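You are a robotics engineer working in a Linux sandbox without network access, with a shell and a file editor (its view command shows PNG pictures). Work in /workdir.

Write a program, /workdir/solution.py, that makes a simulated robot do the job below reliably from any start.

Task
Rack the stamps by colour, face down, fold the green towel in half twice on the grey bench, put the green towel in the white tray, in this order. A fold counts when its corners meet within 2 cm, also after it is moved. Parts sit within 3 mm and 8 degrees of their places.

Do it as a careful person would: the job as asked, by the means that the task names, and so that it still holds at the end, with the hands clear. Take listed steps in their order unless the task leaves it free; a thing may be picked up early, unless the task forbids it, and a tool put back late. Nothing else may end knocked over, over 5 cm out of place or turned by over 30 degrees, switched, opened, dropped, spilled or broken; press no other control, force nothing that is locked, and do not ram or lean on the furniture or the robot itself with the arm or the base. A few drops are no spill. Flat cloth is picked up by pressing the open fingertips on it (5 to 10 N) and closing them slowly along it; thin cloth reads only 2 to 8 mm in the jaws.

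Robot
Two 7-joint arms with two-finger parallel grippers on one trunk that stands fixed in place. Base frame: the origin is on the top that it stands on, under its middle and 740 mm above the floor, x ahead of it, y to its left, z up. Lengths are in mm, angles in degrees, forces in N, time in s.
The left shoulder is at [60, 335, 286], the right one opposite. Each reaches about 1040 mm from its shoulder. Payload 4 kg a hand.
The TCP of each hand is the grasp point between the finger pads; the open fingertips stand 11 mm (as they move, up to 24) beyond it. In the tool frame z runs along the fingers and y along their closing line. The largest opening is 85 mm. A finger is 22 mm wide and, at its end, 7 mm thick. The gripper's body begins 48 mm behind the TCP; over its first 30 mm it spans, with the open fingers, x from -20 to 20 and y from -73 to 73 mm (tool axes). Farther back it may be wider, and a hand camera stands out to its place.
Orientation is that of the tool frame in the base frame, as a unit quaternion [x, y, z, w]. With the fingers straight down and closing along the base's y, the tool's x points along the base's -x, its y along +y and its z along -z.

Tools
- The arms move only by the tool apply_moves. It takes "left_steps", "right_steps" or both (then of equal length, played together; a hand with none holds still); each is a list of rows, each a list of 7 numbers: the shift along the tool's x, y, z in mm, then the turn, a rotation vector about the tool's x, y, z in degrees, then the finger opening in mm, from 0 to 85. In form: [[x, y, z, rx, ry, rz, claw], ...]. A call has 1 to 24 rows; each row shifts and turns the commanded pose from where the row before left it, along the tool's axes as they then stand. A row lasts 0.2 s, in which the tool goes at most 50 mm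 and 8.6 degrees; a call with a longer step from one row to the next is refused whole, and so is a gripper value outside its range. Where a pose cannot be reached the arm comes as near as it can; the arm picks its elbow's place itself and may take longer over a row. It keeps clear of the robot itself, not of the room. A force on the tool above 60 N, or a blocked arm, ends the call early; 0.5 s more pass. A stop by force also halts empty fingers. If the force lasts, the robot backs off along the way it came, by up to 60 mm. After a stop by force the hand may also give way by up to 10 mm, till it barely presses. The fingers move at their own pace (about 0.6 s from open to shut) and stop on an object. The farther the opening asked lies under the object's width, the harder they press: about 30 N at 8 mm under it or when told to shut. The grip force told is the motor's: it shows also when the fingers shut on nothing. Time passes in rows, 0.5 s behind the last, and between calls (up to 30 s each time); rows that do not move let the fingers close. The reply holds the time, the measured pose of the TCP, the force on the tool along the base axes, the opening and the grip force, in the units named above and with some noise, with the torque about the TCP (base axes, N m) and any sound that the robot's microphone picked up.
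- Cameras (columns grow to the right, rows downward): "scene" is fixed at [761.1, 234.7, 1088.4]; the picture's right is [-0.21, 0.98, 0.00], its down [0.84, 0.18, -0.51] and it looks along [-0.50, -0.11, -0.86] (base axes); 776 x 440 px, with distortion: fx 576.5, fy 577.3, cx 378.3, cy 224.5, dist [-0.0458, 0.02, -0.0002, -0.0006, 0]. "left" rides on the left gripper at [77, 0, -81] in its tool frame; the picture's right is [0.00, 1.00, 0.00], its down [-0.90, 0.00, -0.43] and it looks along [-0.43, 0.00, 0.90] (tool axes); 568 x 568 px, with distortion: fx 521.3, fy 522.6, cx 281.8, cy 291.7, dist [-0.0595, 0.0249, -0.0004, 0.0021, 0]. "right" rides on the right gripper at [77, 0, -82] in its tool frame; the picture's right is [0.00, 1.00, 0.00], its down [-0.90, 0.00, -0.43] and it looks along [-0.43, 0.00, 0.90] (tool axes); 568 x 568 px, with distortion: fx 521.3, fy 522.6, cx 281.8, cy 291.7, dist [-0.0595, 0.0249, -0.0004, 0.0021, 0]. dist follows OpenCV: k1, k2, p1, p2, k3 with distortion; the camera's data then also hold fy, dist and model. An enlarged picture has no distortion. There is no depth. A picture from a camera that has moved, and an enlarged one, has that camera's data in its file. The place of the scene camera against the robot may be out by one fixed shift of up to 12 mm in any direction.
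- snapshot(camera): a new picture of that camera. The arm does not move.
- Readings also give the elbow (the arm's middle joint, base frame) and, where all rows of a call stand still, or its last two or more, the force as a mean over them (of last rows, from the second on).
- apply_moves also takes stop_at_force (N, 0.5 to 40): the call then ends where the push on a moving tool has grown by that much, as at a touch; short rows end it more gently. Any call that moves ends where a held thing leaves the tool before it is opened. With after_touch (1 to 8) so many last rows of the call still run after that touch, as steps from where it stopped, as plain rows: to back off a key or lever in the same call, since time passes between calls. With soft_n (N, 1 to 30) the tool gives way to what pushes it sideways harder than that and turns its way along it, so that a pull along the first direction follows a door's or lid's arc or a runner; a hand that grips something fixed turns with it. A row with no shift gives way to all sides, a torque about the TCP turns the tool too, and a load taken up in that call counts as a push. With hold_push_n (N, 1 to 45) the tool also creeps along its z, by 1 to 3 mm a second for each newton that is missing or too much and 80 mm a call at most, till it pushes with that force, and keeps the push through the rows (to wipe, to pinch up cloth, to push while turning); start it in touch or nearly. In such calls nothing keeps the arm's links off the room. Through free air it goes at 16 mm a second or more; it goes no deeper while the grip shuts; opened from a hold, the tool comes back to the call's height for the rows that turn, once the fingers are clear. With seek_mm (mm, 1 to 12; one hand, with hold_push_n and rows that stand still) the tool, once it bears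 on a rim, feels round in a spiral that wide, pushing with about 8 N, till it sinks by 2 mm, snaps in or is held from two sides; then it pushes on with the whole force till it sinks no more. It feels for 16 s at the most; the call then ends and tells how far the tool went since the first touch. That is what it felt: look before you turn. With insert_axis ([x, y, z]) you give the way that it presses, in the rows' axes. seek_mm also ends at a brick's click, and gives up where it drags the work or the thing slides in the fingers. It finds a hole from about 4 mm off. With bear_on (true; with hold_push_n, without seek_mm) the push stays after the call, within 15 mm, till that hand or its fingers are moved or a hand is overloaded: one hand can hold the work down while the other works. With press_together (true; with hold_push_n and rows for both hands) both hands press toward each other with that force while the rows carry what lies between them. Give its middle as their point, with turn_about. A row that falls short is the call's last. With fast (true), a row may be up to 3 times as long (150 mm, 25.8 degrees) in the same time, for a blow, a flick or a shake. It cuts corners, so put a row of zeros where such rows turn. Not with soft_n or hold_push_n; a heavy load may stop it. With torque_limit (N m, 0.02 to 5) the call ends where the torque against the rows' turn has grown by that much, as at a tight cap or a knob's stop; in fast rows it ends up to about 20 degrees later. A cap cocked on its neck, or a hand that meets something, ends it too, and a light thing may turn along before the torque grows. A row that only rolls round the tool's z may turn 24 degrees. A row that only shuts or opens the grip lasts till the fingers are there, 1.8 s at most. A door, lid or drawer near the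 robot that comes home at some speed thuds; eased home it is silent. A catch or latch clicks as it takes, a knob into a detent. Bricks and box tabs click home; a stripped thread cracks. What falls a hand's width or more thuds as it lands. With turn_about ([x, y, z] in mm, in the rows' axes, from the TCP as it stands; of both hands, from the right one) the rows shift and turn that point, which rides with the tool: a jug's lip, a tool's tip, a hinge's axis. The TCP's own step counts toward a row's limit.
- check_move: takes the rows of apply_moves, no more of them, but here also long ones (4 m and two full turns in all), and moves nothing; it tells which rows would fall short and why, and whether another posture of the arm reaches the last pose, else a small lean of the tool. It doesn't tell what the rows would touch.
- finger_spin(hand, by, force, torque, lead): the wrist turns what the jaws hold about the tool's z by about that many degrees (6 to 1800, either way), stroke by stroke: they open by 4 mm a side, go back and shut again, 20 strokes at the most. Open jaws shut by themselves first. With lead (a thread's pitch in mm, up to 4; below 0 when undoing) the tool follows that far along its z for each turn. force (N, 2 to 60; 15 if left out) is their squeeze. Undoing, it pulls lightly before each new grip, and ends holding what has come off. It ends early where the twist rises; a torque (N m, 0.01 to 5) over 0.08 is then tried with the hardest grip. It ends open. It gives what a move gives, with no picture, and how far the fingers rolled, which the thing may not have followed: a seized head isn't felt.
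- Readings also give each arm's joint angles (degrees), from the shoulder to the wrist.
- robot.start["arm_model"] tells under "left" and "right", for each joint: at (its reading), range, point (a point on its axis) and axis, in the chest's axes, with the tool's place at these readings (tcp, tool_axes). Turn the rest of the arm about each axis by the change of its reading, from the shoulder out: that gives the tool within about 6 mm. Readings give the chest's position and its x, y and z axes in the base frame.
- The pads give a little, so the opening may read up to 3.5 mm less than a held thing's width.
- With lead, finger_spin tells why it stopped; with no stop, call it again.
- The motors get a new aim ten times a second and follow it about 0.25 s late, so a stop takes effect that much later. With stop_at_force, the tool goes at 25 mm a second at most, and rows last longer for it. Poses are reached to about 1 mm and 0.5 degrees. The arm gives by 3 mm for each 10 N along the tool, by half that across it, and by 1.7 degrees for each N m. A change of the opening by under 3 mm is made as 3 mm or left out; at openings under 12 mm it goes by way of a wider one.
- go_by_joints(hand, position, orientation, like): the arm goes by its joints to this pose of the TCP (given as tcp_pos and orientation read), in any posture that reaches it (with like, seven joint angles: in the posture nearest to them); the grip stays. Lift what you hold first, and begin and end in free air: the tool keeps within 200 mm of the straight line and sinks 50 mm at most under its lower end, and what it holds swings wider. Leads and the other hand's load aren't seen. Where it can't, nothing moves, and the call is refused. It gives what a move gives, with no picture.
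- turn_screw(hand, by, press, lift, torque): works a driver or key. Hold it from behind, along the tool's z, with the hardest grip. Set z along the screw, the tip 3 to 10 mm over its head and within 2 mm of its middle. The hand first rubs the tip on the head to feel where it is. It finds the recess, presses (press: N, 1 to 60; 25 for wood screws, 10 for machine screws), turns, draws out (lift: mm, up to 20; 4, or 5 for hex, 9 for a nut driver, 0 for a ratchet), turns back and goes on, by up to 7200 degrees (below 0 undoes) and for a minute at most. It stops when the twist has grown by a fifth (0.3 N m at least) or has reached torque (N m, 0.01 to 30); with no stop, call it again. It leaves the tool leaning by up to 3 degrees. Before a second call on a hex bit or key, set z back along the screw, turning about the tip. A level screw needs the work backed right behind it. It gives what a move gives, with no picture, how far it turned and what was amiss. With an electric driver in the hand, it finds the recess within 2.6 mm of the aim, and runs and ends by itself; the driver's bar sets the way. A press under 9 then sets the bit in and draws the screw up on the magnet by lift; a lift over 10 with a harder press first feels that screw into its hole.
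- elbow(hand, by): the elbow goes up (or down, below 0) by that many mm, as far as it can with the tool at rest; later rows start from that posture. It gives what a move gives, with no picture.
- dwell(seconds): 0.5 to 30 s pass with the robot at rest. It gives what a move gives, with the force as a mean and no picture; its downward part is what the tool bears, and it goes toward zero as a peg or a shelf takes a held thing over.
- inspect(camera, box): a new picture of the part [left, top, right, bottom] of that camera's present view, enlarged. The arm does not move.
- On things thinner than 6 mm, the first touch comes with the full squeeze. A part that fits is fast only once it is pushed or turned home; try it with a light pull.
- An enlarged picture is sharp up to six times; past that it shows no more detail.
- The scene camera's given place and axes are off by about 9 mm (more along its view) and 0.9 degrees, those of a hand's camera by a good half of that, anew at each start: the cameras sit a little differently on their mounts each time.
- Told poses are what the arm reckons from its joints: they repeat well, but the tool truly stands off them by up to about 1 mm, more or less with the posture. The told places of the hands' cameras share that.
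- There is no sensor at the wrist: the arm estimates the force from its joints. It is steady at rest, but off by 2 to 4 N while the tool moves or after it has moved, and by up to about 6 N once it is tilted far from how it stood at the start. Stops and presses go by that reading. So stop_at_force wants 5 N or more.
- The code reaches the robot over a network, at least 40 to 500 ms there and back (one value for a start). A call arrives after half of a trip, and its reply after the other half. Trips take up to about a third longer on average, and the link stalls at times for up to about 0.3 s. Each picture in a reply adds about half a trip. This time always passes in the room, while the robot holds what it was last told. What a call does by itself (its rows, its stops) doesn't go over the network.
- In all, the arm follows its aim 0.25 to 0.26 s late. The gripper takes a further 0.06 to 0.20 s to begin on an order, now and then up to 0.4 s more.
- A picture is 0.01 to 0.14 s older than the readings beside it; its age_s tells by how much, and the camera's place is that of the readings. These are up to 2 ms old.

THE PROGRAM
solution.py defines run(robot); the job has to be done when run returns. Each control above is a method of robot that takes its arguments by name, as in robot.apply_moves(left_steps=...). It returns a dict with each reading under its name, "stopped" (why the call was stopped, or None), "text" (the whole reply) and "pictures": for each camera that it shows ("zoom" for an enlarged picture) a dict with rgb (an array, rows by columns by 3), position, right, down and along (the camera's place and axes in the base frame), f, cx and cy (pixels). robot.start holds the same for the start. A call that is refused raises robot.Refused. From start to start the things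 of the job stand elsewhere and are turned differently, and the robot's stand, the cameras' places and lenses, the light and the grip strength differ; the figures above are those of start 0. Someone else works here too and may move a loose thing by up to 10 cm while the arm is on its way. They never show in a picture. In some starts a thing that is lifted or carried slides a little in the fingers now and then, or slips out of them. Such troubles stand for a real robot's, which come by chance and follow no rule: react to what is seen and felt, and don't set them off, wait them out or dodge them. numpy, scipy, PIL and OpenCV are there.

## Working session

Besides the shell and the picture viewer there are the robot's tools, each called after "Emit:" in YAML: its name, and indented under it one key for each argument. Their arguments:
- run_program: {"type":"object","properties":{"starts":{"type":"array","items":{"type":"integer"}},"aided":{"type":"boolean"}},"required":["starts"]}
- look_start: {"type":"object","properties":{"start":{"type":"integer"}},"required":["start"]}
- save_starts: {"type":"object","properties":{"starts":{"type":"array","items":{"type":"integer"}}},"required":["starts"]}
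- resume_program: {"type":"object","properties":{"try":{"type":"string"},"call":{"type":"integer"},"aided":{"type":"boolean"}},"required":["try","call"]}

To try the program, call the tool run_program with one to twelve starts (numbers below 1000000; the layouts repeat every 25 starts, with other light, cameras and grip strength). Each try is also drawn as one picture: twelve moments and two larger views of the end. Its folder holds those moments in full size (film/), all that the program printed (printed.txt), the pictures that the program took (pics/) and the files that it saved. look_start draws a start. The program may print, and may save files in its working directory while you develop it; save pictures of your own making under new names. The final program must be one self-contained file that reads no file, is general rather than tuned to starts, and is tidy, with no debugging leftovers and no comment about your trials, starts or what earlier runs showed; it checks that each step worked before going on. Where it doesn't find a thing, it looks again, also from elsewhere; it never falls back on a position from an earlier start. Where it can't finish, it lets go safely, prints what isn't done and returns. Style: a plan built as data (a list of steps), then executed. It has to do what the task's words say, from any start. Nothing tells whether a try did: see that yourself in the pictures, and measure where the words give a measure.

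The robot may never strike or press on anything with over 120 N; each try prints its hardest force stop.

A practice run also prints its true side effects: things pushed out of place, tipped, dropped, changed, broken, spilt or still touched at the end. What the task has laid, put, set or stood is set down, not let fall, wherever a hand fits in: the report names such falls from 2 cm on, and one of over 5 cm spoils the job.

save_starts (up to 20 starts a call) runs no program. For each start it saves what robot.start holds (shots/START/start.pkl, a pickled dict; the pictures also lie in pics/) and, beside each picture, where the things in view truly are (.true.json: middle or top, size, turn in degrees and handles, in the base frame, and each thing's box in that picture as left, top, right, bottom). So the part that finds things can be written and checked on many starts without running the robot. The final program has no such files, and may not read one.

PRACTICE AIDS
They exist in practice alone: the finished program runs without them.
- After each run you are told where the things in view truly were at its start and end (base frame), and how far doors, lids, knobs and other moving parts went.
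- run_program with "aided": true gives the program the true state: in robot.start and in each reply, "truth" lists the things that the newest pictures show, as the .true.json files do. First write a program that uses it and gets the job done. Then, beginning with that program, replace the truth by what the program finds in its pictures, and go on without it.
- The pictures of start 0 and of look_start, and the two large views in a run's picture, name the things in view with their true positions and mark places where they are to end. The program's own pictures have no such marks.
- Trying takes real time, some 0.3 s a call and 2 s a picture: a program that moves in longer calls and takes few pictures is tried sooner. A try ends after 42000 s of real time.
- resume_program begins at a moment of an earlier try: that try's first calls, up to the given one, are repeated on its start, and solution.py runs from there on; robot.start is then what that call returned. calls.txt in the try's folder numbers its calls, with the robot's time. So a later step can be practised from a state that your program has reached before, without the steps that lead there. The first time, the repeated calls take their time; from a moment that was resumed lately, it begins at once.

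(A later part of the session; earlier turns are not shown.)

```bash
cd /workdir && ls && wc -l src/*.py
```

```text
__pycache__
_state.py
dbg.py
ed.py
exp.py
exp2.py
explib.py
explib2.py
kin.py
lg.sh
load.py
mk.sh
mont.py
once.py
pics
pics.py
resume.py
runs
shots
show.sh
sl.sh
solution.py
src
src_good1
src_old1
src_old2
src_old3
start0
t1.py
t_a.py
t_aim.py
t_fl.py
t_heaps.py
view
x1.py
   60 src/00_head.py
  256 src/05_motion.py
  108 src/10_vision.py
  126 src/20_stampvision.py
  272 src/30_stamps.py
   81 src/40_towelvision.py
  372 src/50_towel.py
   51 src/90_plan.py
 1326 total
```

```bash
cd /workdir && cat src/00_head.py src/05_motion.py src/90_plan.py
```

```text
"""Racks the stamps by colour, folds the towel in half twice and lays it in the tray."""
import copy
import itertools
from collections import namedtuple

import cv2
import numpy as np
from scipy import ndimage, optimize
from scipy.spatial.transform import Rotation

# The robot (mm, degrees).
HANDS = ("left", "right")
SIDE = {"left": 1, "right": -1}
SHOULDER = {hand: np.array([60.0, 330.0 * SIDE[hand], 286.0]) for hand in HANDS}
UPPER_ARM, FOREARM, WRIST = 420.8, 314.4, 309.5
CAMERA_AT = np.array([77.0, 0.0, -81.0])
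CAMERA_LEAN = 25.5
FINGERS_DOWN = Rotation.from_quat([0, 1, 0, 0])
RESTING_PLACE = {"left": (440, 560, 180), "right": (520, -210, 180)}
WIDE = 85.0
UP = np.array([0.0, 0.0, 1.0])

# The fixed bench, which has a wall along its right edge, and the sizes of the parts.
BENCH_LOW, BENCH_HIGH = np.array([-245.0, -445.0]), np.array([445.0, 745.0])
STAMP_RADIUS, STAMP_HEIGHT = 11.0, 50.0
RACK_HEIGHT, RACK_PITCH, RING_RADIUS, RING_MIDDLE = 30.0, 44.0, 18.0, 15.3
HOLE_DEPTH = 22.0
TOWEL_WIDTH, TOWEL_LENGTH = 290.0, 385.0
TRAY_SIZE, TRAY_HEIGHT, TRAY_FLOOR = np.array([280.0, 230.0]), 30.0, 4.0

Pose = namedtuple("Pose", "position rotation")


class Trouble(Exception):
    """A step did not work as it should."""


def unit(v):
    v = np.asarray(v, float)
    return v / np.maximum(np.linalg.norm(v, axis=-1, keepdims=True), 1e-9)


def length(v):
    return np.linalg.norm(v, axis=-1)


def at_height(place, z):
    return np.array([place[0], place[1], z], float)


def heading(v):
    return float(np.degrees(np.arctan2(v[1], v[0])))


def towards(degrees):
    return np.array([np.cos(np.radians(degrees)), np.sin(np.radians(degrees)), 0.0])


def wrapped(degrees):
    return (degrees + 180) % 360 - 180
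# ---------------------------------------------------------------- arms

def attitude(yaw, pitch=0.0, roll=0.0):
    """Fingers down, leaning by pitch so that the wrist lies towards yaw; the camera is opposite."""
    return Rotation.from_euler("ZYX", [yaw, pitch, roll], degrees=True) * FINGERS_DOWN


def angles_of(rotation):
    """A hand's yaw, and its leans about the base's x and y."""
    return (rotation * FINGERS_DOWN.inv()).as_euler("zxy", degrees=True)


def tips_at(place, yaw, lean=(0.0, 0.0), opening=0.0):
    """The pose with the middle of the fingertips at a place; the wrist leans towards x and y by lean."""
    rotation = Rotation.from_euler("YX", [lean[0], -lean[1]], degrees=True) * attitude(yaw)
    return Pose(np.asarray(place, float) - rotation.apply(UP * tip_reach(opening)), rotation)


def looking_at(point, distance, yaw, pitch=CAMERA_LEAN, roll=0.0):
    """The pose from which the hand's camera has the point in the middle of its picture."""
    rotation = attitude(yaw, pitch, roll)
    sight = np.array([-np.sin(np.radians(CAMERA_LEAN)), 0, np.cos(np.radians(CAMERA_LEAN))])
    return Pose(np.asarray(point, float) - rotation.apply(CAMERA_AT + distance * sight), rotation)


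def posture(hand, pose):
    """The joint angles that reach a pose with the elbow up."""
    wrist = pose.position - pose.rotation.apply(WRIST * UP) - SHOULDER[hand]
    bend = np.arccos(np.clip((wrist @ wrist - UPPER_ARM ** 2 - FOREARM ** 2) / (2 * UPPER_ARM * FOREARM), -1, 1))
    lean = (np.arctan2(length(wrist[:2]), wrist[2])
            - np.arctan2(FOREARM * np.sin(bend), UPPER_ARM + FOREARM * np.cos(bend)))
    forearm = Rotation.from_euler("ZY", [np.radians(heading(wrist)), lean + bend])
    rest = (forearm.inv() * pose.rotation * Rotation.from_rotvec(np.pi * UP)).as_euler("ZYZ", degrees=True)
    if abs(rest[0]) > 100:
        rest = [wrapped(rest[0] + 180), -rest[1], wrapped(rest[2] + 180)]
    side = SIDE[hand]
    return np.array([-side * heading(wrist), np.degrees(lean), 0.0, np.degrees(bend),
                     side * rest[0], rest[1], side * rest[2]])


def ease(hand, pose):
    """How many degrees a pose leaves before a joint's end or an awkward posture."""
    q = posture(hand, pose)
    return min(q[1], q[3] - 20, 143 - q[3], 100 - abs(q[4]), q[5] - 8, 115 - q[5], 165 - abs(q[6]))


def turn_between(hand, start, goal, last_joint=None):
    """The change of yaw and leans between two poses, the way round that the last joint allows."""
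    turn = wrapped(angles_of(goal.rotation) - angles_of(start.rotation))
    before, after = posture(hand, start), posture(hand, goal)
    if last_joint is not None:
        before[6] = last_joint + wrapped(before[6] - last_joint)
    expected = -SIDE[hand] * (after - before)[[0, 6]].sum()
    turn[0] += 360 * round((expected - turn[0]) / 360)
    return turn


def between(start, goal, turn, part):
    return Pose(start.position + part * (goal.position - start.position),
                Rotation.from_euler("zxy", angles_of(start.rotation) + part * turn, degrees=True) * FINGERS_DOWN)


def roomy(hand, pose):
    """The pose, moved away from the shoulder where the upper arm would stand upright and the elbow swing."""
    q = posture(hand, pose)
    return Pose(pose.position + 6 * max(0, 12 - q[1]) * towards(-SIDE[hand] * q[0]), pose.rotation)


def tip_reach(opening):
    """How far the fingertips stand beyond the TCP: they advance as they shut."""
    return float(np.interp(opening, [0, 20, 40, 60, 85], [24.0, 23.6, 22.0, 18.5, 11.0]))


def hand_spheres(opening):
    """Spheres (x, y, z, radius in the tool frame) that fill the fingers, and the rest of the hand."""
    tip, half = tip_reach(opening), opening / 2
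    fingers = [(x, side * (half + r), tip - back, r) for side in (-1, 1) for x in (-7, 0, 7)
               for back, r in ((3.5, 3.5), (12, 4.5), (22, 5.5), (32, 7))]
    rest = [(0, side * y, z, r) for side in (-1, 1)
            for y, z, r in ((half + 14, tip - 50, 16), (half / 2 + 34, -60, 22))]
    rest += [(0, 0, -80, 36), (0, 0, -120, 42), (84, 0, -94, 24), (-50, 0, -100, 24), (0, 0, -WRIST, 66)]
    rest += [(60, y, -165, 26) for y in (-30, 0, 30)] + [(0, 0, z, 46) for z in (-170, -215, -260)]
    return np.array(fingers, float), np.array(rest, float)


def fixed_posts(hand):
    """The pole and the other arm's base, as upright cylinders (x, y, radius, height)."""
    x, y = SHOULDER[hand][:2]
    return [(0, 0, 62, 170), (0, 0, 25, 1500), (x, -y, 48, 230), (x, -y, 64, 760)]


def clearance(pose, opening, posts):
    """The least gap between the hand and the wall or upright cylinders."""
    posts, gaps = np.array(posts, float), []
    for spheres, spare in zip(hand_spheres(opening), (0, 4)):
        points = pose.position + pose.rotation.apply(spheres[:, :3])
        beside = length(points[:, None, :2] - posts[:, :2]) - posts[:, 2]
        above = points[:, None, 2] - posts[:, 3]
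        apart = np.where((beside > 0) & (above > 0), np.hypot(beside, above), np.maximum(beside, above))
        apart = np.minimum(apart.min(1), points[:, 1] - BENCH_LOW[1])
        gaps.append((apart - spheres[:, 3]).min() - spare)
    return min(gaps)


class Arms:
    """Moves the hands through poses given in the base frame, and takes the pictures."""

    def __init__(self, robot):
        self.robot = robot
        self.reading = robot.start
        self.grip = {hand: WIDE for hand in HANDS}
        self.mount = {camera: np.zeros(6) for camera in (*HANDS, "scene")}
        self.grey = {}

    def pose(self, hand):
        return Pose(np.array(self.reading[hand + "_tcp_pos"], float),
                    Rotation.from_quat(self.reading[hand + "_orientation"]))

    def tips(self, hand):
        pose = self.pose(hand)
        return pose.position + pose.rotation.apply(UP * tip_reach(self.opening(hand)))

    def opening(self, hand):
        return self.reading[hand + "_grip_width"]

    def force(self, hand):
        return np.array(self.reading[hand + "_wrist_force"], float)

    def shifted(self, hand, shift):
        pose = self.pose(hand)
        return Pose(pose.position + shift, pose.rotation)

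    def pause(self):
        """Lets the arms come to rest, and reads them again."""
        self.reading = self.robot.dwell(seconds=0.5)

    def look(self, camera):
        self.pause()
        fingers = (self.pose(camera), self.opening(camera)) if camera in HANDS else None
        return View(self.robot.snapshot(camera=camera)["pictures"][camera], self.mount[camera], fingers)

    def follow(self, paths, grips=None, **options):
        """Plays one pose (and opening) a row for each hand given; tells why it stopped, if it did."""
        rows = {}
        for hand, path in paths.items():
            openings = np.broadcast_to((grips or {}).get(hand, self.grip[hand]), len(path))
            rows[hand] = [np.r_[a.rotation.inv().apply(b.position - a.position),
                                (a.rotation.inv() * b.rotation).as_rotvec(degrees=True), opening].tolist()
                          for a, b, opening in zip([self.pose(hand), *path], path, openings)]
            self.grip[hand] = float(openings[-1])
        for first in range(0, len(next(iter(rows.values()))), 24):
            steps = {hand + "_steps": rows[hand][first:first + 24] for hand in rows}
            self.reading = self.robot.apply_moves(**steps, **options)
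            if self.reading["stopped"]:
                break
        return self.reading["stopped"]

    def turn_to(self, hand, goal):
        return turn_between(hand, self.pose(hand), goal, self.reading[hand + "_joint angles"][6])

    def push(self, goals, step=40.0, grips=None, **options):
        """Goes straight from goal to goal (a pose or a list of them for each hand), at most step mm a row.

        grips gives one opening for a hand, or one for each goal. Tells why it stopped, if it did."""
        ways = {hand: [goal] if isinstance(goal, Pose) else list(goal) for hand, goal in goals.items()}
        paths, counts = {hand: [] for hand in ways}, []
        for ends in zip(*ways.values()):
            legs = [(path[-1], end, turn_between(hand, path[-1], end)) if path
                    else (self.pose(hand), end, self.turn_to(hand, end))
                    for (hand, path), end in zip(paths.items(), ends)]
            counts.append(1 + int(max(max(length(b.position - a.position) / step, length(turn) / 6.5)
                                      for a, b, turn in legs)))
            for path, leg in zip(paths.values(), legs):
                path += [between(*leg, part) for part in np.linspace(0, 1, counts[-1] + 1)[1:]]
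        openings = {hand: np.repeat(np.broadcast_to(grip, len(counts)), counts) for hand, grip in (grips or {}).items()}
        watch(self, paths)  #dev
        return self.follow(paths, openings, **options)

    def move(self, goals, step=40.0, grips=None):
        """Goes straight to the goals through free air."""
        stopped = self.push(goals, step, grips)
        if stopped:
            raise Trouble(stopped)
        for hand, goal in goals.items():
            goal = goal if isinstance(goal, Pose) else goal[-1]
            if self.miss(hand, goal) > 15:
                log(self.pose(hand).position, self.reading[hand + "_joint angles"], self.reading["text"].split("chest axes")[1][60:])
                raise Trouble(f"the {hand} hand did not get to {goal.position.round()}")

    def raise_elbow(self, hand):
        """Brings an elbow that has drifted sideways back to the top."""
        if abs(self.reading[hand + "_joint angles"][2]) > 35:
            self.reading = self.robot.elbow(hand=hand, by=150)
            log("elbow", hand, self.reading[hand + "_joint angles"][:3])

    def travel(self, hand, goal, opening=WIDE, step=45.0):
        """Goes to a pose over the things on the bench; next to the wall or a post, the hand turns out in the open."""
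        self.raise_elbow(hand)
        start, turn = self.pose(hand), self.turn_to(hand, goal)
        way = [roomy(hand, between(start, goal, turn, part)) for part in (0.25, 0.5, 0.75)] + [goal]
        gaps = [clearance(between(start, goal, turn, part), opening, fixed_posts(hand))
                for part in np.linspace(0, 1, 20)]
        if min(gaps) < min(25, gaps[0] - 1, gaps[-1] - 1):
            middle = np.clip((start.position + goal.position) / 2, (280, -180, 0), (450, 330, 0))
            middle[2] = max(start.position[2], goal.position[2]) + 10
            way = [roomy(hand, Pose(middle, pose.rotation)) for pose in (start, *way)] + [goal]
        self.move({hand: way}, step, {hand: opening})

    def look_down(self, hand, point, distance):
        """A picture of a point from above, from the easy pose that takes the least turning."""
        def merit(pose):
            room = min(ease(hand, pose), clearance(pose, WIDE, fixed_posts(hand)) / 2, 15)
            return room - abs(self.turn_to(hand, pose)[0]) / 50 + length(angles_of(pose.rotation)[1:]) / 5

        poses = [looking_at(point, distance, yaw, pitch) for yaw in range(0, 360, 15) for pitch in (CAMERA_LEAN, 12)]
        self.travel(hand, max(poses, key=merit))
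        return self.look(hand)

    def miss(self, hand, goal):
        """How far a hand stands from a pose, in mm or degrees."""
        pose = self.pose(hand)
        return max(length(pose.position - goal.position), np.degrees((pose.rotation.inv() * goal.rotation).magnitude()))

    def settle(self, hand, goal):
        """Goes to a pose close by and corrects what the motors leave over."""
        for _ in range(4):
            self.pause()
            if self.miss(hand, goal) < 0.5:
                break
            self.move({hand: goal}, 10)

    def set_grip(self, grips, rows=1):
        """Changes the openings evenly over so many rows, with the hands at rest."""
        ramps = {hand: np.linspace(min(self.opening(hand), WIDE), grips[hand], rows + 1)[1:].clip(0, WIDE)
                 for hand in grips}
        self.follow({hand: [self.pose(hand)] * rows for hand in grips}, ramps)

    def swing(self, hand, goal):
        """Goes to a pose high in free air by the joints, ending with the elbow up."""
        self.reading = self.robot.go_by_joints(
            hand=hand, position=goal.position.tolist(), orientation=goal.rotation.as_quat().tolist(),
            like=posture(hand, goal).tolist())
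        if self.reading["stopped"]:
            raise Trouble(self.reading["stopped"])

    def rest(self, hand):
        """Takes an empty hand up and out of the other's way, and sets its elbow right if it has wandered."""
        goal = tips_at(RESTING_PLACE[hand], 135 * SIDE[hand])
        if self.miss(hand, goal) > 15:
            height = self.tips(hand)[2]
            if height < 95:
                self.move({hand: self.shifted(hand, (110 - height) * UP)}, 25, {hand: max(self.grip[hand], 30)})
            self.travel(hand, goal)
        if np.abs(posture(hand, goal) - self.reading[hand + "_joint angles"]).max() > 60:
            log("re-swing", hand, self.reading[hand + "_joint angles"])
            self.swing(hand, goal)
# ---------------------------------------------------------------- the plan

# After trouble in a step, its recovery runs and the plan goes on from so many steps back.
Step = namedtuple("Step", "aim action recovery back tries")


def make_plan(arms):
    stamps, towel = StampWork(arms), TowelWork(arms)
    return [
        Step("find the rack", stamps.find_rack, lambda: None, 0, 3),
        Step("rack the stamps by colour, face down", stamps.rack_all, stamps.let_go, 0, 8),
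        Step("check the rack", stamps.check_rack, lambda: None, 1, 4),
        Step("find the bench's front edge", towel.find_edge, lambda: None, 0, 3),
        Step("bring in the right hand", stamps.hand_over, lambda: None, 0, 3),
        Step("draw the towel out by a corner", towel.draw_out, towel.let_go, 0, 4),
        Step("take the towel by a short side", towel.take_short_side, towel.let_go, 1, 2),
        Step("spread the towel", towel.spread, towel.let_go, 2, 2),
        Step("take the towel's flat side", towel.take_hem, towel.let_go, 3, 2),
        Step("fold the towel in half", towel.fold_once, towel.let_go, 4, 1),
        Step("fold the towel in half again", towel.fold_twice, towel.let_go, 5, 1),
        Step("put the towel in the tray", towel.put_in_tray, towel.let_go, 6, 1),
    ]


def execute(plan, troubles, at=0):
    """Works through a plan; gives the steps that are not done."""
    failures = [0] * len(plan)
    while at < len(plan):
        step = plan[at]
        mark(at, plan)  #dev
        try:
            step.action()
            at += 1
        except troubles as trouble:
            print(f"{step.aim}: {trouble}")
            log("TROUBLE", step.aim, trouble)
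            try:
                step.recovery()
            except troubles as further:
                print(f"while letting go: {further}")
                log("TROUBLE2", further)
            failures[at] += 1
            if failures[at] >= step.tries:
                break
            at -= step.back
    return plan[at:]


def run(robot):
    for step in execute(make_plan(Arms(robot)), (Trouble, robot.Refused)):
        print("not done:", step.aim)
```

```bash
cd /workdir && sed -n 1,420p src/50_towel.py
```

```text
# ---------------------------------------------------------------- folding the towel

PINCH_OPENING, PINCH_FORCE, PINCH_DEPTH = 46.0, 9.5, 26.0
CLOTH_RELEASE = 36.0
OVERHANG, CORNER_INSET = 15.0, 15.0
DIAGONAL = float(np.hypot(TOWEL_WIDTH, TOWEL_LENGTH))
HANG_HEIGHT = TOWEL_LENGTH
AHEAD, LEFT = towards(0), towards(90)
LOOKOUTS = [(300, 150, 0), (300, -100, 0), (180, 150, 0), (330, 300, 0), (300, -250, 0)]


class TowelWork:
    """Spreads the towel, folds it twice and lays it in the tray.

    Edges that have to meet are slid over the bench's front edge and taken by their faces, which leaves them flat."""

    def __init__(self, arms):
        self.arms = arms
        self.edge = None
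        self.place = None
        self.spare = {}
        self.twist = {}
        self.front = {}
        self.size = np.array([TOWEL_WIDTH, TOWEL_LENGTH])

    def find_edge(self):
        edges = [find_front_edge(self.arms.look_down("left", (BENCH_HIGH[0] - 45, y, 0), 330)) for y in (-60, 40)]
        if np.ptp(edges) > 4:
            raise Trouble("the bench's front edge is not clearly to be seen")
        self.edge = np.mean(edges)
        log("edge", edges)

    def outline(self, hand):
        return Shape([self.arms.look(hand)], self.arms.grey[hand])

    def survey(self, hand, distance=400):
        """The towel's whole outline, from as many places as it takes."""
        arms, views = self.arms, []
        if self.place is None:
            scene = arms.look("scene")
            shape = Shape([scene], bench_grey(scene))
            self.place = shape.points.mean(0) if shape.area > 3000 else LOOKOUTS[0]
        low, high = (180, -250, 0), (400, 330 + 200 * SIDE[hand], 0)
        place = np.clip(self.place, low, high)
        for elsewhere in LOOKOUTS:
            views.append(arms.look_down(hand, place, distance))
            shape = Shape(views, arms.grey[hand])
            if shape.area < 3000:
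                place = np.clip(elsewhere, low, high)
                continue
            self.place, before = shape.points.mean(0), place
            if len(shape.cut) > 20:
                place = np.clip(0.6 * shape.cut[len(shape.cut) // 2] + 0.4 * self.place, low, high)
            if length(place - before) < 25 or len(views) > 2:
                return shape
        self.place = None
        raise Trouble("the towel is not to be seen")

    def holds(self, hand):
        return self.arms.grip[hand] == 0 and self.arms.opening(hand) >= 1.0

    def check_hold(self, *hands):
        log("hold", [self.arms.opening(hand) for hand in hands])
        for hand in hands:
            if not self.holds(hand):
                raise Trouble(f"the {hand} hand has no hold of the towel")

    def pinch(self, hand, tip, inward):
        """Pinches up a tip of the towel, closing across it, if may be with the camera on the cloth's side."""
        arms = self.arms

        def over(place, height, rotation):
            return Pose(at_height(place, height) - rotation.apply(UP * tip_reach(PINCH_OPENING)), rotation)

        def merit(choice):
            half, skew, pitch = choice
            turned = heading(inward) + half + skew
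            poses = [over(tip + PINCH_DEPTH * inward, height, attitude(turned, pitch)) for height in (0, 110)]
            room = min(min(ease(hand, pose), clearance(pose, PINCH_OPENING, fixed_posts(hand)) / 3, 8) for pose in poses)
            beyond = max(0, poses[0].position[0] + 22 * abs(towards(turned)[1]) - self.edge)
            return room - beyond + half / 90 - abs(skew) / 15 - abs(pitch) / 5

        half, skew, pitch = max(itertools.product((0, 180), (0, -25, 25, -45, 45), (0, -10, 10, -20, 20)), key=merit)
        rotation, self.twist[hand] = attitude(heading(inward) + half + skew, pitch), half - 180
        for more in (0, 5, 10):
            arms.travel(hand, over(tip + PINCH_DEPTH * inward, 130, rotation))
            seen = [found for found in self.outline(hand).tips() if length(found[0] - tip) < 30]
            if not seen:
                raise Trouble("the towel's tip is no longer where it was")
            tip, _, inward = min(seen, key=lambda found: length(found[0] - tip) + found[1] / 4)
            log("pinch", hand, tip, heading(inward), half, skew, pitch, towel())
            spot, opening = tip + (PINCH_DEPTH + more) * inward, PINCH_OPENING + 2 * more
            arms.move({hand: [over(spot, height, rotation) for height in (30, 6 + abs(pitch) / 5)]}, 25, {hand: opening})
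            ramp = np.r_[[opening] * 5, np.arange(opening - 4, 12, -4), 0]
            arms.follow({hand: [arms.pose(hand)] * len(ramp)}, {hand: ramp},
                        hold_push_n=PINCH_FORCE + float(np.clip(arms.force(hand)[2], -3, 3)))
            arms.move({hand: arms.shifted(hand, 30 * UP)}, 15)
            if self.holds(hand):
                return
            arms.set_grip({hand: CLOTH_RELEASE})
        raise Trouble("the fingers raise no fold in the towel")

    def release(self, hands, away=0.0, opening=CLOTH_RELEASE):
        """Opens the fingers, lets the cloth sink off them and rises clear of it."""
        arms = self.arms
        arms.set_grip({hand: opening for hand in hands})
        arms.move({hand: [arms.shifted(hand, away + rise * UP) for rise in (12, 120)] for hand in hands}, 25)

    def carry(self, span, yaw, stations, step=20):
        """Moves both hands, span apart, through stations: their middle, the turn of their line and their leans."""
        self.arms.move({hand: [tips_at(np.array(middle) + SIDE[hand] * span / 2 * towards(90 + turn),
                                       SIDE[hand] * yaw + turn + self.twist[hand], leans[number])
                               for middle, turn, *leans in stations] for number, hand in enumerate(HANDS)}, step)
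        self.check_hold(*HANDS)

    def span(self):
        return length((self.arms.tips("left") - self.arms.tips("right"))[:2])

    def draw_out(self):
        """Hangs the towel from a corner and trails it along the bench, which bares the opposite corner."""
        arms = self.arms
        arms.rest("left")
        shape = self.survey("right")

        def merit(found):
            tip, angle, _ = found
            awkward = max(0, 160 - tip[0], tip[0] - self.edge + 30, -200 - tip[1])
            return length(tip - self.place) / 3 - angle / 2 + tip[0] / 10 - awkward

        tip, _, inward = max(shape.tips(), key=merit)
        self.pinch("right", tip, inward)
        x, yaw = self.edge - 145, self.twist["right"] - 90
        for _ in range(3):
            arms.rest("left")
            arms.move({"right": Pose(np.array([x + 20, arms.tips("right")[1] / 2 + 90, 220]), arms.pose("right").rotation)})
            arms.move({"right": tips_at((x, 320, DIAGONAL - 10), yaw, (0, -45))}, 30)
            self.check_hold("right")
            arms.move({"right": [tips_at((x, 110, 390), yaw, (10, -20)), tips_at((x, -210, 70), yaw, (12, 0)),
                                 tips_at((x, -275, 25), yaw, (10, 0))]}, 25)
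            self.place = np.array([x, 0, 0])
            shape = Shape([arms.look_down("left", (x, 140, 0), 380)], arms.grey["left"])
            tail = shape.corner(LEFT)
            reach, (angle, inward) = length(tail - arms.tips("right")), shape.around(tail, 30)
            log("kite", tail, reach, angle, towel())
            if reach > DIAGONAL - 90 and angle < 108:
                break
        self.pinch("left", tail, inward)

    def take_short_side(self):
        """Lays the towel down from its diagonal, and takes the corner next to the right hand's with the left."""
        arms, taut = self.arms, DIAGONAL - 2 * PINCH_DEPTH
        self.carry(min(self.span(), taut) - 10, 90, [((300, 0, 200), 0, (25, 0), (25, 0)), ((260, 30, 290), 0, (40, 0), (40, 0))], 30)
        arms.push({hand: arms.shifted(hand, SIDE[hand] * (taut - self.span()) / 2 * LEFT) for hand in HANDS}, 4, stop_at_force=7)
        log("taut", self.span(), arms.force("left"), arms.force("right"), peek(arms, 260, (260, 30, 180)))
        if self.span() < taut - 45:
            raise Trouble("the hands do not hold opposite corners of the towel")
        self.carry(self.span() - 8, 90, [((x, 70, z), turn, (lean, 0), (lean, 0)) for x, z, turn, lean in (
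            (self.edge + 50, 260, 0, 0), (self.edge + 50, 140, 0, 0), (self.edge - 130, 115, 2, 20), (self.edge - 225, 20, 4, 25))])
        self.release(["left"], 10 * AHEAD)
        held = arms.tips("right")
        self.place = at_height(held + (130, 220, 0), 0)
        shape = Shape([arms.look_down("left", self.place, 380)], arms.grey["left"])
        log("triangle", [(t[0][:2], round(t[1]), round(length(t[0] - held))) for t in shape.tips()], towel())

        def misfit(found):
            return abs(length(found[0] - held) - TOWEL_WIDTH + 15) + abs(found[1] - 100) / 2

        found = min(shape.tips(), key=misfit, default=None)
        if found is None or misfit(found) > 45:
            raise Trouble("no free corner of the towel is to be seen")
        self.pinch("left", found[0], found[2])

    def spread(self):
        """Hangs the towel from a short side and draws it over the bench's edge, so that the other one lies flat."""
        arms, span, y = self.arms, self.span() - 3, 55
        arms.move({hand: arms.shifted(hand, 100 * UP) for hand in HANDS}, 30)
        for step, stations in ((30, [(350, 100, 280, 20), (self.edge - 50, y, HANG_HEIGHT + 5, 15)]),
                               (25, [(self.edge + 30, y, HANG_HEIGHT + 5, 0), (self.edge + 30, y, HANG_HEIGHT - 75, 0),
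                                     (330, y, 230, 15), (250, y, 175, 25), (160, y, 175, 30),
                                     (210, y, 90, 15), (280, y, 20, 0)])):
            self.carry(span, 110, [((x, y, z), 0, (lean, 0), (lean, 0)) for x, y, z, lean in stations], step)
        self.release(HANDS)
        self.place = np.array([self.edge - 130, y, 0])

    def slide(self, corners, goal, yaw, lean):
        """Slides the towel by its front corners, with the fingertips pressed on it, till they lie at x = goal."""
        arms, opening = self.arms, 16

        def on(hand, x, z):
            return tips_at((x - 42, corners[hand][1] - 25 * SIDE[hand], z), yaw * SIDE[hand], (0, lean * SIDE[hand]), opening)

        for hand in reversed(HANDS):
            if arms.miss(hand, on(hand, corners[hand][0], 90)) > 30:
                above = on(hand, corners[hand][0], 110)
                arms.travel(hand, Pose(above.position + 50 * SIDE[hand] * LEFT, above.rotation), opening)
        arms.move({hand: [on(hand, corners[hand][0], z) for z in (40, 8)] for hand in HANDS})
        rows = 3 + int(max(abs(goal - corner[0]) for corner in corners.values()) / 8)
        arms.follow({hand: [on(hand, x, 8) for x in np.r_[[corners[hand][0]] * 4, np.linspace(corners[hand][0], goal, rows), goal]]
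                     for hand in HANDS}, hold_push_n=6)
        arms.move({hand: on(hand, goal, 100) for hand in HANDS}, 25)

    def slide_out(self, corners, yaw, lean):
        """Slides the towel's front side just over the bench's edge; tells along y where to take its corners."""
        for _ in range(3):
            self.slide(corners, self.edge + OVERHANG, yaw, lean)
            corners = {hand: self.outline(hand).corner(AHEAD + SIDE[hand] * LEFT, (self.edge, corners[hand][1]))
                       for hand in HANDS}
            self.spare = {hand: corners[hand][0] - self.edge for hand in HANDS}
            log("slid", corners, towel())
            if max(abs(spare - OVERHANG) for spare in self.spare.values()) < 6:
                return {hand: corners[hand][1] - CORNER_INSET * SIDE[hand] for hand in HANDS}
        raise Trouble("the towel did not slide to the bench's edge")

    def take_faces(self, places, yaw, lean):
        """Takes the cloth that sticks out over the bench's edge by its faces; the lower finger sweeps it up."""
        arms, tilt, wide = self.arms, 50, 48
        across = np.array([-np.cos(np.radians(tilt)), 0, np.sin(np.radians(tilt))])

        def lower_tip_at(hand, out, z, opening):
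            place = (self.edge + out + 11 * np.sin(np.radians(lean)), places[hand], z)
            return tips_at(place + across * opening / 2, yaw * SIDE[hand], (tilt - max(z - 3, 0) / 4, lean * SIDE[hand]), opening)

        for step, stations in ((35, [(28, 60, wide), (28, -8, wide), (0, -24, wide)]),
                               (20, [(0, -15, wide), (4, -7, wide), (0, -4, wide), (0, 0, wide),
                                     (0, 2, 30), (0, 3, 12), (0, 3, 0), (0, 3, 0)])):
            arms.move({hand: [lower_tip_at(hand, *station) for station in stations] for hand in places}, step,
                      {hand: [station[2] for station in stations] for hand in places})
        arms.pause()
        self.twist = dict.fromkeys(HANDS, 0)
        log("face", [arms.force(hand) for hand in places])
        self.check_hold(*places)

    def take_hem(self):
        """Finds the short side that lies flat, and takes it."""
        for _ in range(3):
            self.arms.rest("left")
            shape = self.survey("right", 430)
            corners = {hand: shape.corner(AHEAD + SIDE[hand] * LEFT) for hand in HANDS}
            hem = corners["left"] - corners["right"]
            angles = [shape.around(corner, 60)[0] for corner in corners.values()]
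            log("hem", corners, length(hem), angles, towel())
            if max(corner[0] for corner in corners.values()) < self.edge + 5:
                break
            self.slide(corners, self.edge - 45, 90, 0)
        if abs(length(hem) - TOWEL_WIDTH) > 20 or abs(heading(hem) - 90) > 15 or np.abs(np.subtract(angles, 90)).max() > 14:
            raise Trouble("the towel does not lie flat")
        self.size = np.array([1, TOWEL_LENGTH / TOWEL_WIDTH]) * length(hem)
        self.take_faces(self.slide_out(corners, 90, 0), 90, 0)

    def find_ends(self, turn):
        """The corners that lie on the bench ahead of the hands, whose line is turned so far from the bench's edge."""
        ahead, aside = towards(180 + turn), towards(90 + turn)
        ends = {hand: self.outline(hand).corner(ahead + SIDE[hand] * aside, self.arms.tips(hand) + 90 * ahead)
                for hand in HANDS}
        log("ends", ends, length(ends["left"] - ends["right"]), towel())
        return ends

    def lay_onto(self, ends, span, yaw, stations, landing):
        """Lays the held corners on the lying ones. Stations tell how far short of them and how high, and the leans."""
        ahead = np.cross(UP, unit(ends["left"] - ends["right"]))
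        aims = {hand: ends[hand] - ahead * (self.spare[hand] + landing) for hand in HANDS}
        middle, turn = (aims["left"] + aims["right"]) / 2, heading(aims["left"] - aims["right"]) - 90
        self.carry(span, yaw, [(middle - short * ahead + z * UP, turn, *leans) for short, z, *leans in stations], 15)
        self.release(HANDS, 13 * ahead)
        self.place = middle - 60 * ahead

    def check_fold(self, size):
        """Finds the folded towel's corners. Its layers meet if it is a full rectangle of the right size."""
        self.arms.rest("left")
        shape = self.survey("right", 150 + size[0])
        corners = {(ahead, left): shape.corner((ahead, left, 0)) for ahead in (1, -1) for left in (1, -1)}
        sides = np.array([[length(corners[1, side] - corners[-1, side]),
                           length(corners[side, 1] - corners[side, -1])] for side in (1, -1)])
        log("fold", np.array(list(corners.values()))[:, :2].round(), sides.T, size, round(100 * shape.area / sides.mean(0).prod()), towel())
        if np.abs(sides - size).max() > 18 or shape.area < 0.93 * sides.mean(0).prod():
            raise Trouble("the towel's corners do not meet")
        self.size, self.front = sides.mean(0), {hand: corners[1, SIDE[hand]] for hand in HANDS}

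    def fold_once(self):
        """Lays the hanging towel down along the bench's edge and brings the held side back onto the other."""
        span = self.span() + 3
        x, y = self.edge - 3 - self.size[0] / 2, self.arms.tips("left")[1] - span / 2
        self.carry(span, 90, [((self.edge - 20, y, 80), 0, (30, 0), (30, 0)),
                              ((350, y, 240), 0, (20, 0), (20, 0)),
                              ((340, 70, HANG_HEIGHT), 0, (20, -5), (15, 0)),
                              ((x + 15, 100, HANG_HEIGHT), -30, (12, 0), (10, 0)),
                              ((x + 10, 135, HANG_HEIGHT), -60, (6, 0), (3, -5))], 30)
        for _ in range(3):
            self.carry(span, 90, [((x, 170, HANG_HEIGHT), -90, (5, 0), (0, -20)),
                                  ((x, -30, 290), -90, (0, 0), (0, 10)),
                                  ((x, -95, 175), -90, (0, 0), (0, 15)),
                                  ((x, 20, 125), -90, (0, 0), (0, 0))])
            ends = self.find_ends(-90)
            hem = ends["left"] - ends["right"]
            if abs(length(hem) - self.size[0]) < 10 and abs(heading(hem)) < 7:
                break
        else:
            raise Trouble("the towel does not lie down straight")
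        self.lay_onto(ends, span, 90, [(90, 125, (0, 0), (0, 0)), (25, 60, (0, 0), (0, 5)), (0, 8, (0, 0), (0, 5))], 9)
        self.check_fold(self.size / (1, 2))

    def fold_twice(self):
        """Takes both layers at the front end and lays it on the other end."""
        arms = self.arms
        self.take_faces(self.slide_out(self.front, -90, 8), -90, 8)
        span, start = self.span() + 2, at_height((arms.tips("left") + arms.tips("right")) / 2, 0)
        self.carry(span, -90, [(start + (-back, 0, z), 0, (tilt, lean), (tilt, -8))
                               for back, z, tilt, lean in ((20, 45, 35, 8), (70, 100, 15, 8), (128, 120, 0, 8), (184, 100, -5, 3))], 15)
        self.lay_onto(self.find_ends(0), span, -90,
                      [(70, 100, (-5, 3), (-5, -9)), (25, 55, (-5, -1), (-5, -10)), (0, 12, (0, -3), (0, -10))], 6)
        arms.move({hand: arms.shifted(hand, (130, 100 * SIDE[hand], 0)) for hand in HANDS})
        self.check_fold(self.size / (2, 1))

    def locate_tray(self):
        arms = self.arms
        scene = arms.look("scene")
        guess = find_tray(scene, bench_grey(scene))
        places = [(x, y, 0) for y in (530, 440, 620) for x in (250, 170, 330)]
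        for place in ([guess[0]] if guess else []) + places:
            tray = find_tray(arms.look_down("left", place, 470), arms.grey["left"])
            log("tray", guess, tray)
            if tray:
                return tray
        raise Trouble("the tray is not to be seen")

    def put_in_tray(self):
        """Takes the folded towel by the middle of its last crease and draws it over the rim into the tray."""
        arms = self.arms
        middle = np.mean(list(self.slide_out(self.front, -90, 8).values()))
        arms.move({hand: arms.shifted(hand, (0, 100 * SIDE[hand], 30)) for hand in HANDS})
        arms.rest("right")
        tray, turn = self.locate_tray()
        arms.travel("left", tips_at((self.edge, middle, 130), 90, (10, 0)), 48)
        self.take_faces({"left": middle}, 90, 0)
        log("gripped", peek(arms))

        def holding(place, course, tilt):
            """The pose that draws the towel on a course; close to the shoulder, the wrist leans away from it."""
            poses = [tips_at(place, course + 90, tilt * towards(course)[:2] + (more, 0)) for more in range(0, 40, 5)]
            return max(poses, key=lambda pose: min(ease("left", pose), 4))

        start, along = at_height(arms.tips("left"), 0), towards(turn + 90)
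        rim, end = tray - TRAY_SIZE[1] / 2 * along, tray + (self.size[0] / 2 - OVERHANG - 8) * along
        arms.move({"left": [holding(*station) for station in (
            (start + (8, 0, 25), 0, 45), (start + (18, 45, 35), 20, 40), (start + (5, 115, 35), 55, 35),
            (start + (-45, 180, 35), 90, 30), (rim + (85, -115, 35), 110, 25), (rim + (35, -45, 55), 115, 25))]}, 15)
        log("rim", peek(arms))
        arms.move({"left": [holding(*station) for station in (
            (rim + (-5, 55, 55), 105, 35), (end + (-5, -20, 45), 92 + turn, 45), (end + (0, 3, 35), 90 + turn, 45))]}, 15)
        log("in", peek(arms))
        arms.move({"left": holding(end + (TRAY_FLOOR + 14) * UP, 90 + turn, 25)}, 15)
        self.check_hold("left")
        self.release(["left"], 6 * along, 24)
        self.place = tray
        shape = self.survey("left", 350)
        log("in tray", shape.points.min(0), shape.points.max(0), shape.area, towel())

    def let_go(self):
        """Lays down over the bench whatever the hands hold of the towel, and takes them away."""
        arms = self.arms
        holding = [hand for hand in HANDS if self.holds(hand)]
        for hand in HANDS:
            if hand not in holding:
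                arms.rest(hand)
        if holding:
            middle = np.mean([arms.tips(hand) for hand in holding], 0)
            goal = np.clip(middle, (250, -100, 20), (self.edge - 100, 250, 20))
            arms.push({hand: [arms.shifted(hand, at_height(goal, z) - middle) for z in (max(middle[2], 20), 20)]
                       for hand in holding}, 25)
            self.release(holding)
        for hand in holding:
            arms.rest(hand)
```

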